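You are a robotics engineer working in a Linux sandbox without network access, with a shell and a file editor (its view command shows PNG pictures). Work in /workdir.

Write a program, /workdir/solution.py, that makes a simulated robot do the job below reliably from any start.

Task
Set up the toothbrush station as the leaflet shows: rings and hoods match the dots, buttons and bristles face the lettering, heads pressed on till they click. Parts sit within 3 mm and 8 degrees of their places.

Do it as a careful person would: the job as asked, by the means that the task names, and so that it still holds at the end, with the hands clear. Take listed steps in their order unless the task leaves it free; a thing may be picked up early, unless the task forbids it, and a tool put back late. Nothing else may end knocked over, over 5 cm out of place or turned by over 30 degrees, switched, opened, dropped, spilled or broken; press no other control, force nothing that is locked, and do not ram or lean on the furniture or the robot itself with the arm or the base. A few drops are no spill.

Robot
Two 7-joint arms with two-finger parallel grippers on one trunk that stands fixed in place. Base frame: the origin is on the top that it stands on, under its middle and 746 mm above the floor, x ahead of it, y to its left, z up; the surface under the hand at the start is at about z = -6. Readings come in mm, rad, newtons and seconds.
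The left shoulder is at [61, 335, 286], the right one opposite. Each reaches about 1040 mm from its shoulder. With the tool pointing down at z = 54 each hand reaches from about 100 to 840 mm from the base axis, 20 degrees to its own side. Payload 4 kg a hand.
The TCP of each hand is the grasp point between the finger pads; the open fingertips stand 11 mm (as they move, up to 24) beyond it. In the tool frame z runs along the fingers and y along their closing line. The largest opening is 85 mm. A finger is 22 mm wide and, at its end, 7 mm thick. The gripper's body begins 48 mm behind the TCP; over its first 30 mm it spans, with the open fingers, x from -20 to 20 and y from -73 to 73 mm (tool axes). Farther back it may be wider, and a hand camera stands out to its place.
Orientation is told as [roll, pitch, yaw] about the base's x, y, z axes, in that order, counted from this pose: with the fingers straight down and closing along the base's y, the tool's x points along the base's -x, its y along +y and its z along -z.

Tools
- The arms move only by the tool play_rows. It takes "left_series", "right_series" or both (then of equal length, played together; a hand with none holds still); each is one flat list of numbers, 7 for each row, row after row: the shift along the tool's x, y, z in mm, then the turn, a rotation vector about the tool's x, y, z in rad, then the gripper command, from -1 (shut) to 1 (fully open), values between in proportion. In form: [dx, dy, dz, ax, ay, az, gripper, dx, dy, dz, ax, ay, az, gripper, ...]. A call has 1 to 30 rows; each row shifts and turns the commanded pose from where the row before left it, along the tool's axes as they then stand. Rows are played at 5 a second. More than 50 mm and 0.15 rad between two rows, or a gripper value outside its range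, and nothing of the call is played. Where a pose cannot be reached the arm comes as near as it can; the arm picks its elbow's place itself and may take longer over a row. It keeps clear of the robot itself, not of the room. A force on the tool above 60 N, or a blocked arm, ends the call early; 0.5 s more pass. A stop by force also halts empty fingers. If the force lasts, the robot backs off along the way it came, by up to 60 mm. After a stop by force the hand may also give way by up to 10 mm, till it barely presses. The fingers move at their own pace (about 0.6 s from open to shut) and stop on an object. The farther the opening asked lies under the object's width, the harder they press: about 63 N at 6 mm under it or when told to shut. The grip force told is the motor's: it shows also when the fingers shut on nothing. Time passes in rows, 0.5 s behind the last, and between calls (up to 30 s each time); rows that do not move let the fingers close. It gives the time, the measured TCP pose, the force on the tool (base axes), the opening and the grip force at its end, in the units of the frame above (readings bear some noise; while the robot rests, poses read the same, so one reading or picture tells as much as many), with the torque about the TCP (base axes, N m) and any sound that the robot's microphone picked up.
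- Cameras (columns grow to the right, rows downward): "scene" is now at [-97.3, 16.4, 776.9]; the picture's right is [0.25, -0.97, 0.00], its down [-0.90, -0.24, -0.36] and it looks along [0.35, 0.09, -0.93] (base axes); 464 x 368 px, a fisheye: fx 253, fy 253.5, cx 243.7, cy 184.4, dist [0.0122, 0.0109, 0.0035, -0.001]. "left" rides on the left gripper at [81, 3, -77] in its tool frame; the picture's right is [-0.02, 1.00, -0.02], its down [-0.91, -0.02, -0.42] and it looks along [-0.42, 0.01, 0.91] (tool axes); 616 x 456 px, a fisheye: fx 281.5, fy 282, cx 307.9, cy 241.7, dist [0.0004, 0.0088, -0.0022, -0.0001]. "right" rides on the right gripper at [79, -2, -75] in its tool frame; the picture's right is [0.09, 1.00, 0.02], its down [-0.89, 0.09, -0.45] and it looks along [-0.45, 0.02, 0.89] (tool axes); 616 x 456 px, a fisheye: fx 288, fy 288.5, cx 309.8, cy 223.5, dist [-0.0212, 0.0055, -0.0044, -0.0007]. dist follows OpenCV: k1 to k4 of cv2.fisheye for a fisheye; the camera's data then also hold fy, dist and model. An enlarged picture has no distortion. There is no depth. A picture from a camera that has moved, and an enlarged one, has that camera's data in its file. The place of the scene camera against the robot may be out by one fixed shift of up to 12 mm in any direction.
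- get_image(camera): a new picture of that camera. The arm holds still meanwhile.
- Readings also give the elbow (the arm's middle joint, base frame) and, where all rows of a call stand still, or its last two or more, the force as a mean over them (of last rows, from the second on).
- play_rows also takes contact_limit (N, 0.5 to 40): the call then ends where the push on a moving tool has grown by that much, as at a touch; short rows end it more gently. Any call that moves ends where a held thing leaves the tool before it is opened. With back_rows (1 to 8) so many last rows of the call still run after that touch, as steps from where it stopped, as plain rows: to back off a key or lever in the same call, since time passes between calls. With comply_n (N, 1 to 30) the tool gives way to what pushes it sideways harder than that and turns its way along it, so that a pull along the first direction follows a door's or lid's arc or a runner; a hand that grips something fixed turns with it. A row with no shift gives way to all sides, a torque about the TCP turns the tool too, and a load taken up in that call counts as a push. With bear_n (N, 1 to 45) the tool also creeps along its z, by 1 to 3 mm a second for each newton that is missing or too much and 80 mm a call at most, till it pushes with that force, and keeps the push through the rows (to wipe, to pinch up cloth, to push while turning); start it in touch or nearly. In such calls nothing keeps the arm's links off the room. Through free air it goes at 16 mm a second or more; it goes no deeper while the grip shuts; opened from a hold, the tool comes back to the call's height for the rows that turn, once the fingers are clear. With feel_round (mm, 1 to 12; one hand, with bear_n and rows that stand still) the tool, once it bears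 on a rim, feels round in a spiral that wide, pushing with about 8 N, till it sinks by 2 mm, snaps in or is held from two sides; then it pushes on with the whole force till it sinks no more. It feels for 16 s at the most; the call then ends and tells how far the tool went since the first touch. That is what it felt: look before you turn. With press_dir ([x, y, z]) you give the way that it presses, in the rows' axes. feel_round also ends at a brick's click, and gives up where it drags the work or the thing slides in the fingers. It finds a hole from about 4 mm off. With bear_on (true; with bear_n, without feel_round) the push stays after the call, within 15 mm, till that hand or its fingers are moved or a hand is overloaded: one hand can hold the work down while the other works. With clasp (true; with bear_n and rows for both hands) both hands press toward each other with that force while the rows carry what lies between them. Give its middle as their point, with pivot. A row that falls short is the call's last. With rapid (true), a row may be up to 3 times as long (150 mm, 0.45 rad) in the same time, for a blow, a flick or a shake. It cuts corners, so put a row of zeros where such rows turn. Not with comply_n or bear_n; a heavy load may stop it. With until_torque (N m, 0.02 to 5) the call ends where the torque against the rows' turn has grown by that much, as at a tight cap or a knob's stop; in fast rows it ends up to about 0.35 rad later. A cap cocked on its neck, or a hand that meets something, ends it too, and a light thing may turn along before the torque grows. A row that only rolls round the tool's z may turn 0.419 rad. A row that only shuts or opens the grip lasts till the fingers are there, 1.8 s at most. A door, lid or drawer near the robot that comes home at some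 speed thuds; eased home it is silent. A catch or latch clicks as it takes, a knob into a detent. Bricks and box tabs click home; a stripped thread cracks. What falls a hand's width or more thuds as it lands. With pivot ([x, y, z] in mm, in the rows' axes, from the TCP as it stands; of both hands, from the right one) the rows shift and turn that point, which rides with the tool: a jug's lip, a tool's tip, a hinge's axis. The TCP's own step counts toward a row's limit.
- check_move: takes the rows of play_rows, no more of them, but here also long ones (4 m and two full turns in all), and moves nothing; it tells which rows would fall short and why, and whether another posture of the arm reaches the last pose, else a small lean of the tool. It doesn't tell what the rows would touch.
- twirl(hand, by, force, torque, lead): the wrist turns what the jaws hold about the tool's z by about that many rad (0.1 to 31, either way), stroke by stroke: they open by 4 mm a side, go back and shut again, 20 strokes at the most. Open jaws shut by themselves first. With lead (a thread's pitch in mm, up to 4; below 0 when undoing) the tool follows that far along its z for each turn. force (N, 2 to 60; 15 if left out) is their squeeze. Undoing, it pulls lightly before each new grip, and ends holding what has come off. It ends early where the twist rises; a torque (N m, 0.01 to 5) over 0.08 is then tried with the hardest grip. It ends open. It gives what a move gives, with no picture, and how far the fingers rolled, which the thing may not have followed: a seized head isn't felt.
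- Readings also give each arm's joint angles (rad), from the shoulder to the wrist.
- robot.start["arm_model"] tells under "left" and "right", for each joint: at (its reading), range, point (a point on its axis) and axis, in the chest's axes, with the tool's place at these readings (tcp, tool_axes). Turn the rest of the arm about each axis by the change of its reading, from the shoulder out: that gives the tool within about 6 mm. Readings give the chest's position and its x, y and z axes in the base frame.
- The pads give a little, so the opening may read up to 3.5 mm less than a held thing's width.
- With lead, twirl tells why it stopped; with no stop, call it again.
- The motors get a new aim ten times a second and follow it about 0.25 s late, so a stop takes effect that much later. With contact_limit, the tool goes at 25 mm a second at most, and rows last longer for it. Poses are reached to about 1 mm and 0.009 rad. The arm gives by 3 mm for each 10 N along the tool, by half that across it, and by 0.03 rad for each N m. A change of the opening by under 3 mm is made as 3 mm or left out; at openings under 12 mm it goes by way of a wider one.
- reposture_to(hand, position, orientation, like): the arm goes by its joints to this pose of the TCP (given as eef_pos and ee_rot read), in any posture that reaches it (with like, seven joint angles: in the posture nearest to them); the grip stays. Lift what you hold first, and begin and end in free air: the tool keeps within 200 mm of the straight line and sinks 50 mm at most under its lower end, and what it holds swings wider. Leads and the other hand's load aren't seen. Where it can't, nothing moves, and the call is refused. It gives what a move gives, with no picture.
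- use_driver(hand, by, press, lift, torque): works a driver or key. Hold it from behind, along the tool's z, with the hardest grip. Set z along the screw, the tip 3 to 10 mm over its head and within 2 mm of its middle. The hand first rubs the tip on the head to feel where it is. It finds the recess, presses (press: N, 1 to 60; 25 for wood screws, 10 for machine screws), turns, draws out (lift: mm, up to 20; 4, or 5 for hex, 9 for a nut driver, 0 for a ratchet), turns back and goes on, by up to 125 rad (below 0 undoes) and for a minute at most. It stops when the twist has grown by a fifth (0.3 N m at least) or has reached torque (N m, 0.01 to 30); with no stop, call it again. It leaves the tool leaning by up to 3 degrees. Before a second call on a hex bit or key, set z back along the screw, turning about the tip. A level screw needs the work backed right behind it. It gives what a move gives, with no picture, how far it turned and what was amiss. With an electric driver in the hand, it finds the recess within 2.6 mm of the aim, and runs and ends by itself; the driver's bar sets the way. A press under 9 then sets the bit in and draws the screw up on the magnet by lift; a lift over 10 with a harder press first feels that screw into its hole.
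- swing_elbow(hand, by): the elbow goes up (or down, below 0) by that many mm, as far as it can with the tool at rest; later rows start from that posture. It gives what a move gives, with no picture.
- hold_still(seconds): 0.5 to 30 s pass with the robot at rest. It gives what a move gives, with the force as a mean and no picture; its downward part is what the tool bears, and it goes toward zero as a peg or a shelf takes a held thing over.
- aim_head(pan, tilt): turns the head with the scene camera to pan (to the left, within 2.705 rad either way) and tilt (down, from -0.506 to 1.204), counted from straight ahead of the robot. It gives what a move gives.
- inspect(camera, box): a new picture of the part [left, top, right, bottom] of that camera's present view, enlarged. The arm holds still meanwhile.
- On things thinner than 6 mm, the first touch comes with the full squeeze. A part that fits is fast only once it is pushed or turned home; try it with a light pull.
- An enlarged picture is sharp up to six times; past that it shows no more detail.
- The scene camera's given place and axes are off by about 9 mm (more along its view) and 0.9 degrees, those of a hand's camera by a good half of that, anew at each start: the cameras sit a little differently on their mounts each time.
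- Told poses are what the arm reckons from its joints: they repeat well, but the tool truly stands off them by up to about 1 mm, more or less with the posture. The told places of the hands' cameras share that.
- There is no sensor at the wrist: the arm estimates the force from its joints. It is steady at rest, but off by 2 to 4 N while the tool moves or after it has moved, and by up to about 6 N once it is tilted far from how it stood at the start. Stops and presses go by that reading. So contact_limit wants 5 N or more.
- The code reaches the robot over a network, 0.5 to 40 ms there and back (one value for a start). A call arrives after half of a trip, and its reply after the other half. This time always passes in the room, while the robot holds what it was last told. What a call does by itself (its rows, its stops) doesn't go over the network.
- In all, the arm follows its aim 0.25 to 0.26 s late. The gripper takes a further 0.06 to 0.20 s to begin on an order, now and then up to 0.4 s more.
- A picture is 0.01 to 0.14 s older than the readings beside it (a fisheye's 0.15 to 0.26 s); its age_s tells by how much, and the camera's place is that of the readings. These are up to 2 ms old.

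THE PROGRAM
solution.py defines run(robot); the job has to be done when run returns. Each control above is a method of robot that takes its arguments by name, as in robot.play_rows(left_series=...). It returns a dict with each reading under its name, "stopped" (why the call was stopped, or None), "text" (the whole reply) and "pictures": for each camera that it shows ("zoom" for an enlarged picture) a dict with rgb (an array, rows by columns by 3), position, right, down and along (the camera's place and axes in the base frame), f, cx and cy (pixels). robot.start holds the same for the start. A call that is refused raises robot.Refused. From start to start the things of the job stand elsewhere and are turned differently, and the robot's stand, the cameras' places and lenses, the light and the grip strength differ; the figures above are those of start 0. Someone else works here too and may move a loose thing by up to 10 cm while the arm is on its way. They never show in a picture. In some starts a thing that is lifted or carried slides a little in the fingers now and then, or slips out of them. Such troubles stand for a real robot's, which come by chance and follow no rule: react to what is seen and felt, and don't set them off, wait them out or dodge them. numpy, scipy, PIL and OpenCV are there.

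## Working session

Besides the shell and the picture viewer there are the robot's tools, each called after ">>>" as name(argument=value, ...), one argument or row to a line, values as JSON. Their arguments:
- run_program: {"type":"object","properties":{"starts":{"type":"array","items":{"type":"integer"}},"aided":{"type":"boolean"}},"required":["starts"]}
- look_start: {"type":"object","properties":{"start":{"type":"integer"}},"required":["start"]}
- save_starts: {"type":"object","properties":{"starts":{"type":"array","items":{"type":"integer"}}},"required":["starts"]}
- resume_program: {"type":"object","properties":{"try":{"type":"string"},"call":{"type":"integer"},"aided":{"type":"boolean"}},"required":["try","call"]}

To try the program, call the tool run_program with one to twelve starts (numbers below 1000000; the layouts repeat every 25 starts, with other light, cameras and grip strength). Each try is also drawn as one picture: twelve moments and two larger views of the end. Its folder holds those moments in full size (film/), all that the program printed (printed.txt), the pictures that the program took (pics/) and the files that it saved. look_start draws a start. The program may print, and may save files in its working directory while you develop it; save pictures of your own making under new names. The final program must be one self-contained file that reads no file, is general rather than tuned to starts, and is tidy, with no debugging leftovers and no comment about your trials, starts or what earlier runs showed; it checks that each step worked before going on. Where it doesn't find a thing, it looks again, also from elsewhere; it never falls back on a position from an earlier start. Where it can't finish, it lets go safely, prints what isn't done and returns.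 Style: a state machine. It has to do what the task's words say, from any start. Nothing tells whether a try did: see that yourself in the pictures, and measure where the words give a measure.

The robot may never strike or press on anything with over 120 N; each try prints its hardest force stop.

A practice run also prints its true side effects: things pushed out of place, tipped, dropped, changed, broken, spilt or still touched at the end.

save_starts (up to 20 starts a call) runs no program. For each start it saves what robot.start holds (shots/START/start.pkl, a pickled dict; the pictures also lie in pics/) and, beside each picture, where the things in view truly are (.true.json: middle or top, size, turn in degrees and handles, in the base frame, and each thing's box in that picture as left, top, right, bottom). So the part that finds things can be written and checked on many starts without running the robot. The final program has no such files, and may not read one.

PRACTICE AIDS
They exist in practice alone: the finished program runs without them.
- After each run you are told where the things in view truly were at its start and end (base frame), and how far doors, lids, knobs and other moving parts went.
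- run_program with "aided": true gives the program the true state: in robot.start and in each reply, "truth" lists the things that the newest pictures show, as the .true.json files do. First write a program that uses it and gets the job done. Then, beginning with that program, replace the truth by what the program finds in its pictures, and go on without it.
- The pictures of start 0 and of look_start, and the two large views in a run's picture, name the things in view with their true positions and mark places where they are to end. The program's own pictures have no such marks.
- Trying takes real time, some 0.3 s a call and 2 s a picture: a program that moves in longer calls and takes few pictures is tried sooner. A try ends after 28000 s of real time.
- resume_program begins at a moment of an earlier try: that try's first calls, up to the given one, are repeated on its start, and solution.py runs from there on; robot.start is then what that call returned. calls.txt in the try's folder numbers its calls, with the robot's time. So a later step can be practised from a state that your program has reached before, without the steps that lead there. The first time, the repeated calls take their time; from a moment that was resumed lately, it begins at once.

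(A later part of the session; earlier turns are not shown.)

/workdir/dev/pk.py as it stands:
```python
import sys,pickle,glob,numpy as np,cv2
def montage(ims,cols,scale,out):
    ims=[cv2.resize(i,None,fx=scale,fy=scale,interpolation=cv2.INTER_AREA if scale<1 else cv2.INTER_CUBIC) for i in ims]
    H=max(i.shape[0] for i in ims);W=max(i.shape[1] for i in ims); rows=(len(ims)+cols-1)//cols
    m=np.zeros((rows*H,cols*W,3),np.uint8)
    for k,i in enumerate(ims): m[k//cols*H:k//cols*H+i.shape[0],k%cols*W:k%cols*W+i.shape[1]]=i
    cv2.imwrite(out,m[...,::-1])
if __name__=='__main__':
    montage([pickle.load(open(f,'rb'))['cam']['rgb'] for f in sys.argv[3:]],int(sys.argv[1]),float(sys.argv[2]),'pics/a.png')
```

```bash
cd /workdir && ls && wc -l src/*.py && ls -d */ && cat dev/lib.py && cat build.py && cat dev/hook.py
```

```text
build.py
calls.sh
dev
lg.sh
mont.py
pics
rep.py
rep.sh
res.sh
runs
seg.sh
shots
solution.py
src
start0
tw.sh
   133 src/a_geometry.py
   165 src/b_shapes.py
   145 src/c_view.py
   111 src/d_station.py
   169 src/e_fit.py
   244 src/f_find.py
    56 src/g_hand.py
   223 src/h_arm.py
   263 src/i_plan.py
   279 src/j_scene.py
   783 src/k_job.py
  2571 total
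dev/
pics/
runs/
shots/
src/
start0/
import glob,pickle,sys,time
sys.path.insert(0,'/workdir/dev')
for _f in sorted(glob.glob('/workdir/src/*.py')): exec(compile(open(_f).read(),_f,'exec'))
from pk import montage
np.set_printoptions(precision=2,suppress=True,linewidth=200)
def raw(run):
    return [pickle.load(open(f,'rb')) for f in sorted(glob.glob(f'/workdir/runs/{run}/v*.pkl'))]
def survey(i):
    V=raw(f'007_start{i}')[:36]; cams={}
    for v in V:
        if 'dist' in v['cam']: cams.setdefault(v['hand'],Camera(v['hand'],v['cam']))
    views=[]
    for v in V:
        if 'dist' not in v['cam']:
            w=View(cams[v['hand']],v['cam']); w.tag=v['tag']; w.read=v['read']; views.append(w)
    truth={}
    for v in V:
        for t in v['truth']: truth[(t['name'],tuple(np.round(np.array(t['centre'])/6)))]=t
    T=[]
    for t in truth.values():
        if not any(u['name']==t['name'] and norm(np.array(u['centre'])-t['centre'])<4 for u in T): T.append(t)
    return cams,views,T
_C={}
def load(run,tags=None,nums=None):
    out=[]
    for f in sorted(glob.glob(f'/workdir/runs/{run}/v*.pkl')):
        n=int(f[-8:-4])
        if nums is not None and n not in nums: continue
        d=pickle.load(open(f,'rb'))
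        if tags is not None and not any(t in d['tag'] for t in tags): continue
        d['cam']['rgb']=cv2.imdecode(d['cam']['rgb'],1)
        c=Camera.__new__(Camera); c.name=d['hand']; c.correction=d['correction']; c.white=d['white']; c.bias=d.get('bias',np.zeros(3)); c.joint_errors=d.get('je',np.zeros(7))
        v=View(c,d['cam'],[s.moved(d['pose']) for s in (PALM,*finger_solids(round(d['opening'])))],d['pose'][:3,3],d.get('twists',np.zeros((7,6)))); v.raw=d['cam']['rgb']; v.tag=d['tag']; v.number=n; v.truth=d['truth']; v.tool=d['pose']; v.opening=d['opening']; out.append(v)
    return out
def label(im,t):
    im=np.ascontiguousarray(im); cv2.putText(im,t,(5,24),0,0.8,(255,255,0),2); return im
def gain(im): return np.clip(im*(200/np.percentile(im,99)),0,255).astype(np.uint8)
def draw(v,things,blockers=(),crop=None,size=300,text=''):
    im=gain(v.raw); k=1; o=np.zeros(2)
    if crop is not None:
        u=v.project(crop); c=(u.min(0)+u.max(0))/2; h=np.ptp(u,axis=0).max()*0.6+6; k=size/(2*h); o=c-h
    else: k=size/im.shape[0]
    im=cv2.warpAffine(v.raw,np.array([[k,0,-o[0]*k],[0,k,-o[1]*k]]),(size,size),flags=cv2.INTER_LINEAR); im=gain(im)
    for t in things:
        e=contour(t,v,blockers)
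        for u,p in zip((v.project(e.points)-o)*k,e.painted): cv2.circle(im,tuple((u*8).round().astype(int).tolist()),6,(255,0,255) if p else(0,255,255),-1,cv2.LINE_AA,3)
    cv2.putText(im,text,(3,14),0,0.45,(255,255,0),1); return im
def tpose(t): return standing([t['centre'][0],t['centre'][1],t['foot_top_z'][0]],np.radians(t['yaw']))@shift((0,1.75*('head' in t['name']),0))
def tthing(t,s):
    w=t['name'].split(); return Thing(w[-1],s,tpose(t),w[0] if w[-1] in('ring','hood') else None)
def tri(obs):
    A=np.zeros((3,3)); b=np.zeros(3)
    for v,u in obs:
        d=unit(v.pose[:3,:3]@np.r_[(np.array(u)-v.centre)/v.focal,1]); M=np.eye(3)-np.outer(d,d); A+=M; b+=M@v.eye
    return np.linalg.solve(A,b)
def onz(v,u,z):
    d=v.pose[:3,:3]@np.r_[(np.array(u)-v.centre)/v.focal,1]; return v.eye+d*(z-v.eye[2])/d[2]
class _U(pickle.Unpickler):
    def persistent_load(s,n): return globals()[n]
Scene.vacated=[]
def job(run,n): return _U(open(glob.glob(f'/workdir/runs/{run}/job{n:04d}_*.pkl')[0],'rb')).load()
_job0=job
def job(run,n):
    j=_job0(run,n); fix_old(j); return j
def fix_old(j):
    if j.scene and not hasattr(j,'workers'):
        j.workers=j.arms; s=j.scene; s.walls=[]
        c=s.top.centre if hasattr(s,'top') else None
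        y=yaw_of(s.station.pose)
        s.lay_top(s.station.pose@shift(Y*60) if c is None else standing((*c,s.table),y+wrap(heading(s.top.axes[:,0])-y,QUARTER)))
        for a in j.arms: a.walls=s.walls
import glob,sys
parts=[open(f).read().rstrip('\n') for f in sorted(glob.glob('/workdir/src/*.py'))+sys.argv[1:]]
open('/workdir/solution.py','w').write('\n\n\n'.join(parts)+'\n')
import runpy
assert callable(runpy.run_path('/workdir/solution.py')['run'])
import pickle,time
_LOG=open('log.txt','w'); _N=[0,0]
np.set_printoptions(precision=2,suppress=True,linewidth=200)
def log(*a): print(*a,file=_LOG,flush=True)
class Spy:
    def __init__(s,robot):
        s._r=robot; s.start=robot.start; s.Refused=robot.Refused; s.truth=robot.start.get('truth')
    def __getattr__(s,k):
        f=getattr(s._r,k)
        def g(**kw):
            try: r=f(**kw)
            except s.Refused as e:
                log('   REFUSED',k,e); raise
            _N[0]+=1; s.last=r
            if r.get('pictures'): s.truth=r.get('truth')
            if k=='inspect' and kw['camera']=='scene': pickle.dump(r['pictures']['zoom'],open('s%04d.pkl'%_N[0],'wb'))
            h=kw.get('hand') or ('left' if 'left_series' in kw else 'right')
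            ex=[l for l in r['text'].split('\n') if l and not l.startswith(('t:','left_','right_','chest','head pan','left joints','right joints'))]
            if h+'_eef_pos' in r:
                o={a:b for a,b in kw.items() if 'series' not in a and a not in('position','orientation','like','hand')}
                log('   #%d %.1f'%(_N[0],r['t']),k[:4],len(kw.get(h+'_series',[]))//7,o or '',h[0],r[h+'_eef_pos'],r[h+'_ee_rot'],'F',r[h+'_ft_force'],'Tz',r[h+'_ft_torque'][2],'o',r[h+'_opening'],r[h+'_gripper_force'],'q',np.round(r[h+'_joint angles'],1).tolist(),r['stopped'] or '',ex or '',('E',r[h+'_elbow']) if _N[0]<20 else '')
            elif k=='check_move' and 'every row' not in r['text']: log('   #%d'%_N[0],r['text'][:400])
            return r
        return g
_look=Arm.look
def _spy_look(self,points):
    v=_look(self,points); r=self.robot.last; c=dict(r['pictures']['zoom']); v.number=_N[0]
    c['rgb']=cv2.imencode('.png',c['rgb'])[1]
    pickle.dump(dict(cam=c,hand=self.name,pose=self.pose,opening=self.opening,truth=r.get('truth'),correction=self.camera.correction,bias=self.camera.bias,je=self.camera.joint_errors,twists=v.twists,white=self.camera.white,tag=getattr(self,'tag','')),open('v%04d.pkl'%_N[0],'wb'))
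    log('   look #%d'%_N[0],getattr(self,'tag',''))
    return v
Arm.look=_spy_look
def _ps(P): return '(%.1f %.1f %.1f | %.1f° lean %.1f°)'%(*P[:3,3],np.degrees(yaw_of(P)),np.degrees(lean_of(P)))
_J=[None]
def _vs(th):
    c=[t for t in (_J[0].robot.truth or []) if t['name'].endswith(str(th))]
    if not c: return ''
    t=min(c,key=lambda t:norm(th.middle-t['centre']))
    if norm(th.middle-t['centre'])>20 and th.kind in('head','handle','beaker'): return ''
    return ' TRUTH-err %s %.1f° tilt %s'%(np.round(th.middle-t['centre'],1),np.degrees(wrap(yaw_of(th.pose)-np.radians(t['yaw']),2*np.pi/SYMMETRY[th.kind]))*(SYMMETRY[th.kind]<3),t['tilt'])
def _wrap(name):
    f=getattr(Job,name)
    def g(self):
        _J[0]=self
        for a in self.arms: a.tag=name.upper()+(' '+self.move.part.kind if self.move else '')
        log('>>',name.upper(),'#%d'%_N[0]); t=time.process_time()
        K=self.scene.things() if self.scene else []; U=self.unexamined() if self.scene else []; H=self.held; P=None if H is None else self.place; I=[(s,s.part) for s in self.seats if s.part and not s.inspected]
        try: r=f(self)
        except Exception as e: log('!! EXC',name,'#%d'%_N[0],type(e).__name__,[l for l in str(e).split('\n') if not l.startswith(('t:','left_','right_','chest','head pan','left joints','right joints'))]); raise
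        m=self.move
        try:
          if name in('find','search'):
              for th in self.scene.things() if self.scene else ():
                  if th not in K: log(' =' if self.surveys==1 and name=='find' else '!! found' if th in self.scene.parts else ' =',th,_ps(th.pose),np.round(th.scale,3) if th not in self.scene.parts else '',_vs(th))
              for kind,colour in self.missing() if self.scene else ():
                  log('!! missing',kind,colour,[(t['centre'],t['tilt']) for t in self.robot.truth or [] if t['name'].endswith((colour+' ' if colour else '')+kind) and all(norm(p.middle-t['centre'])>10 for p in self.scene.parts)])
          if name=='locate' and self.scene: log(' = located',_ps(self.scene.station.pose),self.scene.station.scale,[a.name for a in self.workers])
          if name=='choose' and r.name in('APPROACH','WRENCH'): log('==','#%d'%_N[0],m.part,'' if self.seat else 'WRENCH !!' if m.brace else 'TWIST' if self.scene.rack_of(m.part.at(m.goal)) else 'DETOUR !!',m.arm.name,'cost %.1f'%m.cost,'tilt %.2f %.2f'%(np.pi-lean_of(m.pick),np.pi-lean_of(m.goal@m.grasp)),'w %.1f'%m.width,m.opening,'grasp',m.grasp[:3,3],_ps(m.part.pose),'cpu %.1f'%(time.process_time()-t))
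          if name=='examine': log(' * examine',[(_ps(p.pose),_vs(p)) for p in U[:1]],'rack',_ps(self.scene.props['rack'].pose) if 'rack' in self.scene.props else '')
          if name=='aim':
              D=self.held; log(' * aim',m.part,'foot',(D-H)[:3,3],'rot',np.degrees(rotvec(D@inverse(H))),_AG[0],_vs(m.part),'goal',(self.goal-m.goal)[:3,3])
          if name in('insert','press'): log(' *',name,m.part,(m.arm.pose-P)[:3,3],r.name,'clicks',m.arm.clicks)
          if name=='inspect':
              for s,p in I:
                  G=s.goal(self.scene.station); log(' * inspect',p,'OK' if s.part else 'BAD !!',p.middle-p.at(G).middle,'%.1f° lean %.1f°'%(np.degrees(wrap(yaw_of(p.pose)-yaw_of(G),2*np.pi/SYMMETRY[p.kind])),np.degrees(lean_of(p.pose))),getattr(p,'ag',0),_vs(p))
          if r.name in('SEARCH','RECOVER','SURVEY') and name!='prepare' or (name,r.name) in(('verify','INSPECT'),('insert','AIM'),('approach','CHOOSE')): log('!!',name,'->',r.name,'#%d'%_N[0],m and m.part,[str(p) for p in self.lost])
          if name in('choose','aim','press','inspect','search','recover'):
              R=self.robot; self.robot=None
              for a in self.arms: a.robot=None
              try: open('job%04d_%s.pkl'%(_N[0],r.name),'wb').write(_dumps(self))
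              finally:
                  self.robot=R
                  for a in self.arms: a.robot=R
        except Exception:
          import traceback; log('!! HOOK',traceback.format_exc())
        return r
    setattr(Job,name,g)
import io
class _P(pickle.Pickler):
    def persistent_id(s,o):
        if isinstance(o,type) and globals().get(o.__name__) is o: return o.__name__
class _U(pickle.Unpickler):
    def persistent_load(s,n): return globals()[n]
def _dumps(o): b=io.BytesIO(); _P(b).dump(o); return b.getvalue()
if 'Job' in globals():
    for _s in State:
        if hasattr(Job,_s.name.lower()): _wrap(_s.name.lower())
    _fr=Scene.find_rack
    def _fr2(self,*a):
        o=self.props.get('rack'); _fr(self,*a); n=self.props.get('rack'); log(' * rack',n and _ps(n.pose),'SAME' if n is o else '')
    Scene.find_rack=_fr2
    _track=Scene.track
    def _tr(self,th,*a,**k):
        P=th.pose; r=_track(self,th,*a,**k); log(' * track',th,r,(th.pose-P)[:3,3],'%.1f°'%np.degrees(wrap(yaw_of(th.pose)-yaw_of(P))),_AG[0],_vs(th)); return r
    Scene.track=_tr
if 'run' in globals(): run2=run
def run(robot):
    robot=Spy(robot); t0=time.time()
    try: run2(robot)
    except Exception:
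        import traceback; print(traceback.format_exc()[-300:]); log(traceback.format_exc())
    log('wall',time.time()-t0,'cpu',time.process_time())
def fix_old(j):
    if j.scene and not hasattr(j,'workers'):
        j.workers=j.arms; s=j.scene; s.walls=[]
        c=s.top.centre if hasattr(s,'top') else None
        y=yaw_of(s.station.pose)
        s.lay_top(s.station.pose@shift(Y*60) if c is None else standing((*c,s.table),y+wrap(heading(s.top.axes[:,0])-y,QUARTER)))
        for a in j.arms: a.walls=s.walls
def load_job(robot,path):
    j=_U(open('/workdir/runs/'+path,'rb')).load(); j.robot=robot; fix_old(j)
    for a in j.arms: a.robot=robot; a.read(robot.start); a.aim=a.pose if norm((a.aim-a.pose)[:3,3])>14 else a.aim
    _N[0]=int(path.split('job')[-1][:4])
    return j
_play=Arm.play
def _pl(self,rows,goal,**o):
    r=_play(self,rows,goal,**o)
    if norm(np.array(rows).ravel())>0: log('     err',self.name[0],self.tag.replace(' ','_'),len(rows),'feel' if o else 'move',int(r),*np.round((self.pose-goal)[:3,3],1),*np.round(rotvec(self.pose@inverse(goal))*1000))
    return r
Arm.play=_pl
_AG=[0]; _ag=agreement
def agreement(th,*a,**k):
    r=_ag(th,*a,**k); _AG[0]=th.ag=np.array(r); return r
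```

```bash
cd /workdir && cat src/i_plan.py src/g_hand.py
```

```text
# ---------------------------------------------------------------- choosing a grasp

TILTS = (0.0, -0.25, 0.25, -0.5, 0.5, -0.65, 0.65, -0.8, 0.8, -2.35, 2.35)
SPARE_TILTS = tuple(side * tilt for tilt in (1.05, 1.3, QUARTER, 1.85, 2.1, 2.6, 2.9) for side in (-1, 1)) + (np.pi,)
# What is tried on the grasps, row after row, where a part is hard to get at (offsets, cants, pitches, skews).
VARIATIONS = (((-6, 6), [0], [0], [0]),
              ([0], (-0.2, 0.2, -0.35, 0.35), [0], [0]),
              ((-7, -2, 2, 7), [0], (-0.12, 0.12), [0]),
              ((-5, 5), [0], [0], (-0.3, 0.3, -0.6, 0.6)),
              ((-7, 7), (-0.15, 0.15, -0.3, 0.3), (0, 0.12), [0]))
ROOM_TO_LEAN = 170  # how near to a wall the wrist may lean

# The tool's azimuth in a part's frame (None: whichever is level), the width between the pads, the point between them.
# roll turns the grip about the part's x.
Grip = collections.namedtuple("Grip", "azimuth width point cost roll", defaults=[0])
GRIPS = {
    "timer": [Grip(0, 24, (0, 0, 65), 0)],
    "beaker": [Grip(0, 53.5, (0, 0, 66), 0)],
    "ring": [Grip(0, 21.4, (0, 0, 4.4), 0)],
    "tray": [Grip(0, 31.6, (x, 0, 36), abs(x) / 10) for x in (0, -30, 30)],
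    "hood": [Grip(0, 22.5, (0, 0, 17), 0), Grip(QUARTER, 19.3, (0, 0, 17), 0)],
    "handle": [Grip(quarters * QUARTER, (29, 26)[quarters % 2] - narrowing, (0, 0, z), cost + (1.5, 0)[quarters % 2])
               for z, narrowing, cost in ((105, 0, 0), (119, 0.8, 1.5), (129, 2.2, 3)) for quarters in range(4)],
    "head": [Grip(side * QUARTER, 11.5, (0, 0, 63), 0) for side in (-1, 1)],
}
# Grips that do for setting a part down elsewhere, though not for seating it.
SPARE_GRIPS = {
    "timer": [Grip(0, 24, (0, 0, 7), 1)] + [Grip(azimuth, 72, (0, 0, 36), 4, QUARTER) for azimuth in (0, np.pi)],
    "ring": [Grip(azimuth, 8.8, (0, 0, 4.4), 2, QUARTER) for azimuth in (0, np.pi)],
    "hood": [Grip(azimuth, 29, (0, 0, 14.5), 2, QUARTER) for azimuth in (0, np.pi)]
            + [Grip(azimuth, 29.5, (0, 0, 20), 5) for azimuth in (-0.7, 0.7)],
    "beaker": [Grip(0, 48, (0, 0, 16), 1)],
    "tray": [Grip(azimuth, width, (47, 0, 17), 1, roll) for azimuth in (0, np.pi) for width, roll in ((31, 0), (34, QUARTER))],
    "handle": [Grip(quarters * QUARTER, (29, 26)[quarters % 2], (0, 0, z), 2) for z in (25, 65) for quarters in range(4)],
    "head": [Grip(azimuth, 15.5, (0, -4.6, 63), 3) for azimuth in (0, np.pi)] + [Grip(None, 11.8, (0, 0, 27), 6)]
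            + [Grip(azimuth, 77.3, (0, 0, 38.6), 12, QUARTER) for azimuth in (0, np.pi)],
}

# pose is the tool's in the part's frame.
Grasp = collections.namedtuple("Grasp", "cost pose width spare")
# spin turns the part's frame into the one that the grasp is counted from.
Hold = collections.namedtuple("Hold", "cost spin opening")
NO_HOLD = Hold(np.inf, None, None)


class Move(collections.namedtuple("Move", "cost arm part spin grasp goal width opening brace", defaults=[None])):
    """How a part gets to a goal pose. grasp is the tool's pose in the part's frame, turned by spin.

    brace is a Move by which the other hand holds something still meanwhile."""

    @property
    def pick(self):
        return self.part.pose @ self.spin @ self.grasp

    @property
    def clearance(self):
        """How far above the pick the open fingers are clear of the part."""
        return self.part.top + 8 - lowest_point(self.pick, self.opening)


def centred(held, grasp):
    """A part's pose in the tool's frame once the pads have squared it and brought it to their middle."""
    planned = inverse(grasp)
    return shift((held - planned)[:3, 3] * (1, 0, 1)) @ planned


class Prism:
    """The upright block with rounded corners that holds some points and all below them.

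    berth is the room to be left round it for being known only roughly."""

    def __init__(self, points, berth=0.0):
        flat = points[:, :2].astype(np.float32)
        centre, size, angle = cv2.minAreaRect(flat)
        spare = max(size[0] * size[1] - cv2.contourArea(cv2.convexHull(flat)), 0)
        self.centre = np.array(centre)
        self.axes = turn(Z * np.radians(angle))[:2, :2]
        self.corner = min(np.sqrt(spare / (4 - np.pi)), min(size) / 2)
        self.core = np.array(size) / 2 - self.corner
        self.top = points[:, 2].max()
        self.berth = berth
        self.bounds = [*(flat.min(0) - berth - 18).tolist(), *(points.max(0) + berth + (18, 18, 7)).tolist()]

    def beside(self, points):
        offsets = np.abs((points[..., :2] - self.centre) @ self.axes) - self.core
        return norm(np.maximum(offsets, 0)) + np.minimum(offsets.max(-1), 0) - self.corner - self.berth

    def gap(self, points):
        """The least room between the block and points; heights are known well and count double."""
        above = 2 * (points[:, 2] - self.top) - self.berth
        low = above < 30
        return np.maximum(self.beside(points[low]), above[low]).min(initial=30.0)


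def crowding(points, prisms):
    """The cost of coming so near to things; infinite at a touch."""
    (near, right, bottom), (far, left, _) = points.min(0).tolist(), points.max(0).tolist()
    cost = 0.0
    for prism in prisms:
        low_x, low_y, high_x, high_y, high_z = prism.bounds
        if low_x < far and low_y < left and near < high_x and right < high_y and bottom < high_z:
            gap = prism.gap(points)
            if gap < 1.5:
                return np.inf
            cost += (max(14 - gap, 0) / 7) ** 2
    return cost


def route(arm, goal, body, prisms, least, via=()):
    """Poses from above the tool to above a goal, just so high that body (tool frame) passes over all things."""
    poses = arm.arc(goal)
    if len(via):
        knots = np.vstack([arm.aim[:3, 3], via, goal[:3, 3]])[:, :2]
        ways = np.r_[0, np.cumsum(norm(np.diff(knots, axis=0)))]
        poses = arm.arc(goal, ways[-1] / 35)
        for pose, way in zip(poses, np.linspace(0, ways[-1], len(poses))):
            pose[:2, 3] = [np.interp(way, ways, column) for column in knots.T]
    heights = []
    for pose in poses:
        points = apply(pose, body)
        rise = least - points[:, 2].min()
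        for prism in prisms:
            rise = max(rise, prism.top + 22 - points[prism.beside(points) < 35, 2].min(initial=np.inf))
        while rise < 0 and arm.posture(shift(Z * rise) @ pose) is None:
            rise += 15
        heights.append(pose[2, 3] + rise)
    heights[0], heights[-1] = max(heights[0], arm.aim[2, 3]), max(heights[-1], goal[2, 3])
    steps = np.arange(len(poses))
    heights = (heights - 50 * np.abs(steps - steps[:, None])).max(1)
    return [at_height(pose, z) for pose, z in zip(poses, heights)]


def strain(arm, pose):
    """The cost of an arm's posture at a pose, to which it comes straight down; infinite out of reach."""
    overhead = None if arm.posture(pose) is None else arm.overhead(pose)
    if overhead is None:
        return np.inf
    above = [at_height(pose, min(pose[2, 3] + rise, 290)) for rise in (50, 110)]
    postures = [arm.posture(between) for between in (pose, *above, overhead)]
    if any(posture is None for posture in postures):
        return np.inf
    _, _, _, bend, twist, _, roll = np.array(postures).T
    tcp, wrist = pose[:3, 3], arm.wrist(pose) + arm.shoulder
    if np.ptp(roll) > 2 or any(wall.beside(wrist) < min(ROOM_TO_LEAN, wall.beside(tcp) - 40) for wall in arm.walls):
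        return np.inf
    lean = np.pi - lean_of(pose)
    return (np.interp(bend.max(), (2.3, 2.42, 2.5), (0, 0.5, 3)) + 2 * max(0.9 - bend.min(), 0) + 2 * max(np.abs(roll).max() - 2.2, 0)
            + max(np.abs(twist).max() - 1.0, 0) + norm(arm.wrist(pose)) / 500 + 0.2 * abs(roll[0])
            + 1.5 * lean + 0.5 * (lean > 0.1) + 20 * max(lean - 0.85, 0)
            + 6 * sum(not apart(pose, failed, 30, 0.4) for failed in arm.failed))


def grasps_of(part, spare):
    """The ways to hold a part that keep it clear of the palm; with spare also those that can't seat it."""
    skin = np.vstack([solid.skin(8) for solid in part.shape.solids])
    level = heading(part.pose[2, :3])
    found = []
    for grip in GRIPS[part.kind] + SPARE_GRIPS.get(part.kind, []) * spare:
        if grip.point[2] > 125 and lean_of(part.pose) > 0.6:
            continue  # a lying handle would slip out of a grip on its tapered end
        width = grip.width * part.scale
        azimuths = (level, level + np.pi) if grip.azimuth is None else (grip.azimuth,)
        for azimuth, tilt in itertools.product(azimuths, TILTS + SPARE_TILTS * spare):
            pose = (shift(np.array(grip.point) * part.scale) @ turn(X * grip.roll) @ hand_pose((0, 0, 0), azimuth, tilt)
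                    @ shift(Z * (11 - tip_reach(width))))
            if not PALM.holds(apply(inverse(pose), skin)).any():
                found.append(Grasp(grip.cost, pose, width, grip not in GRIPS[part.kind] or tilt not in TILTS))
    return found


def varied(grasp, part, offset, cant, pitch, skew):
    """A grasp shifted along the pads, tipped about their ends, and skewed about the vertical."""
    pose = grasp.pose @ shift((offset, 0, 11)) @ turn(X * cant + Y * pitch + part.pose[2, :3] @ grasp.pose[:3, :3] * skew)
    return Grasp(grasp.cost + 10 * abs(skew), pose @ shift(Z * -11), grasp.width + 8 * abs(cant) + 13 * abs(skew), True)


def overreach(pose, width, part):
    """How far the tool has to be raised from a pose so that the fingers, open or shut, stay above a part's foot."""
    return max(part.bottom + 2 - min(lowest_point(pose, width + room) for room in (0, 20)), 0)


def raised(grasp, part):
    """A grasp drawn up just so far that the fingers don't reach under the part."""
    return grasp._replace(pose=shift(part.pose[2, :3] * overreach(part.pose @ grasp.pose, grasp.width, part)) @ grasp.pose)


@functools.lru_cache(None)
def spins(kind):
    return np.array([turn(Z * 2 * np.pi * index / SYMMETRY[kind]) for index in range(SYMMETRY[kind])])


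def best_hold(arm, part, grasp, prisms):
    """How an arm can best shut or open its hand on a part with a grasp."""
    turns = spins(part.kind)
    poses = part.pose @ turns @ grasp.pose
    options = []
    for index in np.flatnonzero((np.abs(poses[:, 2, 1]) < 0.36) & (poses[:, 2, 2] < -0.55)):
        lack = overreach(poses[index], grasp.width, part)
        pose = shift(Z * lack) @ poses[index]
        if lack < 14:
            options.append((strain(arm, pose) + 15 * abs(pose[2, 1]), turns[index], pose))
    best = NO_HOLD
    for cost, spin, pose in sorted(options, key=lambda option: option[0]):
        if cost >= best.cost:
            break
        sight = np.linspace(part.middle, (pose @ arm.mount)[:3, 3] + Z * 20, 24)[3:]
        cost += min(crowding(sight, prisms), 30 / part.shape.radius)
        for room, extra in ((14, 0), (7, 0.7)):
            opening = round(min(grasp.width + room + 20 * abs(pose[2, 1]), FULL_OPENING))
            total = cost + extra + crowding(apply(pose, hand_skin(opening)), prisms)
            best = Hold(total, spin, opening) if total < best.cost else best
    return best


def plan_move(part, goals, obstacles, stops=(), seating=True):
    """The first Move of the cheapest sequence that brings a part to one of the goals, or None.

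    On its way the part may be set down at stops. obstacles holds the prisms for each arm."""
    poses = [*goals, *stops]
    spare = bool(stops) or not seating
    grasps = grasps_of(part, spare)
    variants = ([varied(grasp, part, *variation) for grasp in grasps for variation in itertools.product(*row)]
                for row in VARIATIONS if spare)
    for some in itertools.chain([grasps], variants):
        ways = [(arm, grasp, best_hold(arm, part, grasp, obstacles[arm])) for arm in obstacles for grasp in some]
        ways = [(arm, grasp, pick) for arm, grasp, pick in ways if pick.cost < np.inf]
        if ways:
            break
    else:
        return None
    ways += [(arm, grasp, NO_HOLD) for arm in obstacles for grasp in grasps
             if stops and not any(arm is way[0] and grasp is way[1] for way in ways)]
    holds = [[NO_HOLD if seating and grasp.spare and index < len(goals) else best_hold(arm, part.at(pose), grasp, obstacles[arm])
              for arm, grasp, _ in ways] for index, pose in enumerate(poses)]
    costs = np.array([[hold.cost for hold in row] for row in holds])
    efforts = np.array([5 + grasp.cost for _, grasp, _ in ways])
    onward = np.where(np.arange(len(poses)) < len(goals), 0, np.inf)[:, None]
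    for _ in range(3):
        onward = np.minimum(onward, (costs + efforts + (costs + onward).min(0)).min(1, keepdims=True))
    spots = np.array(poses)[:, None, :3, 3]
    way = norm(spots - part.middle) + seating * norm(spots - spots[0])
    totals = efforts + [pick.cost for *_, pick in ways] + way / 200 + costs + onward
    if totals.min() == np.inf:
        return None
    where, which = np.unravel_index(totals.argmin(), totals.shape)
    arm, grasp, pick = ways[which]
    goal = poses[where] @ holds[where][which].spin
    grasp = raised(raised(grasp, part.at(part.pose @ pick.spin)), part.at(goal))
    return Move(totals.min(), arm, part, pick.spin, grasp.pose, goal, grasp.width, pick.opening)


def rock(arm, foot, axis, cycles, twist=0.0, rise=0.0, swivel=0.0):
    """Rocks a held handle about an axis through its foot while turning it, raising it or swivelling it to and fro."""
    arm.move(*(shift(foot + Z * rise * share) @ turn(axis * 0.06 * np.sin(2 * np.pi * cycles * share))
               @ turn(Z * (twist * share + swivel * np.sin(6 * np.pi * share))) @ shift(-foot) @ arm.aim
               for share in np.linspace(0, 1, 8 * cycles + 1)))


def untwist(handle, rack):
    """The turn that frees a handle, which jams in its socket unless it stands about square; 0 if it is free."""
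    askew = wrap(yaw_of(handle.pose) - yaw_of(rack.pose), np.pi)
    askew, play = (askew, 0.25) if abs(askew) < 1 else (wrap(askew, QUARTER), 0.07)
    return -askew - 0.04 * np.sign(askew) if abs(askew) > play else 0.0
# ---------------------------------------------------------------- the hand's body

FULL_OPENING = 85.0


def hand_pose(position, azimuth, tilt=0.0):
    """The tool pointing down with its camera toward azimuth; a tilt above 0 lowers the camera."""
    return standing(position, azimuth) @ turn(Y * tilt) @ turn(X * np.pi)


def tip_reach(opening):
    """How far the fingertips stand beyond the TCP."""
    return np.sqrt(57.0 ** 2 - (opening / 2 - 6) ** 2) - 32.7


@functools.lru_cache(None)
def finger_solids(opening):
    inner, tip = opening / 2, tip_reach(opening)
    elbow = 69 - 7 * (opening / FULL_OPENING) ** 2
    solids = []
    for side in (-1, 1):
        def plate(half, *section):
            return np.array([(x, side * y, z) for x in (-half, half) for y, z in section])

        pad = side * inner, side * (inner + 7.5)
        solids += [
            Solid("pad", corners((-11, 11), pad, (tip - 38, tip - 3.5)), corners((-7.5, 7.5), pad, [tip])),
            Solid("back", plate(8, (inner + 7, tip - 3), (inner + 14, tip - 6), (inner + 14, tip - 40),
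                                (inner + 7, tip - 40))),
            Solid("knuckle", plate(13.5, (inner + 1, tip - 38), (inner + 14, tip - 37), (inner + 30, tip - 43),
                                   (inner + 33, tip - 52), (inner + 1, tip - 52))),
            Solid("link", plate(19.5, (inner + 19, tip - 51), (inner + 24, tip - 44), (inner + 32, tip - 47),
                                (elbow + 6, -88), (elbow - 6, -94))),
            Solid("link", plate(19.5, (inner + 1, tip - 40), (inner + 13, tip - 40), (inner + 14, tip - 48),
                                (20, -80), (7, -76)))]
    return solids


PALM = Solid("palm", corners((-19, 19), (-22, 22), [-49]), corners((-19, 19), (-42, 42), (-75, -100)))
BODY_SOLIDS = [
    PALM,
    lathe("wrist", (-92, 38), (-260, 40), (-330, 48)),
    Solid("plug", corners((-58, -33), (-18, 18), (-83, -122))),
    Solid("camera", corners((62, 98), (-16, 16), (-76, -118))),
    Solid("visor", corners((30, 78), (-46, 46), (-133, -175)))]


@functools.lru_cache(None)
def hand_skin(opening):
    """Points all over the hand, in the tool's frame."""
    return np.vstack([solid.skin(8 if solid.paint == "link" else 4) for solid in finger_solids(opening)]
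                     + [solid.skin(12) for solid in BODY_SOLIDS])


def lowest_point(pose, opening):
    return (hand_skin(round(opening)) @ pose[2, :3]).min() + pose[2, 3]
```

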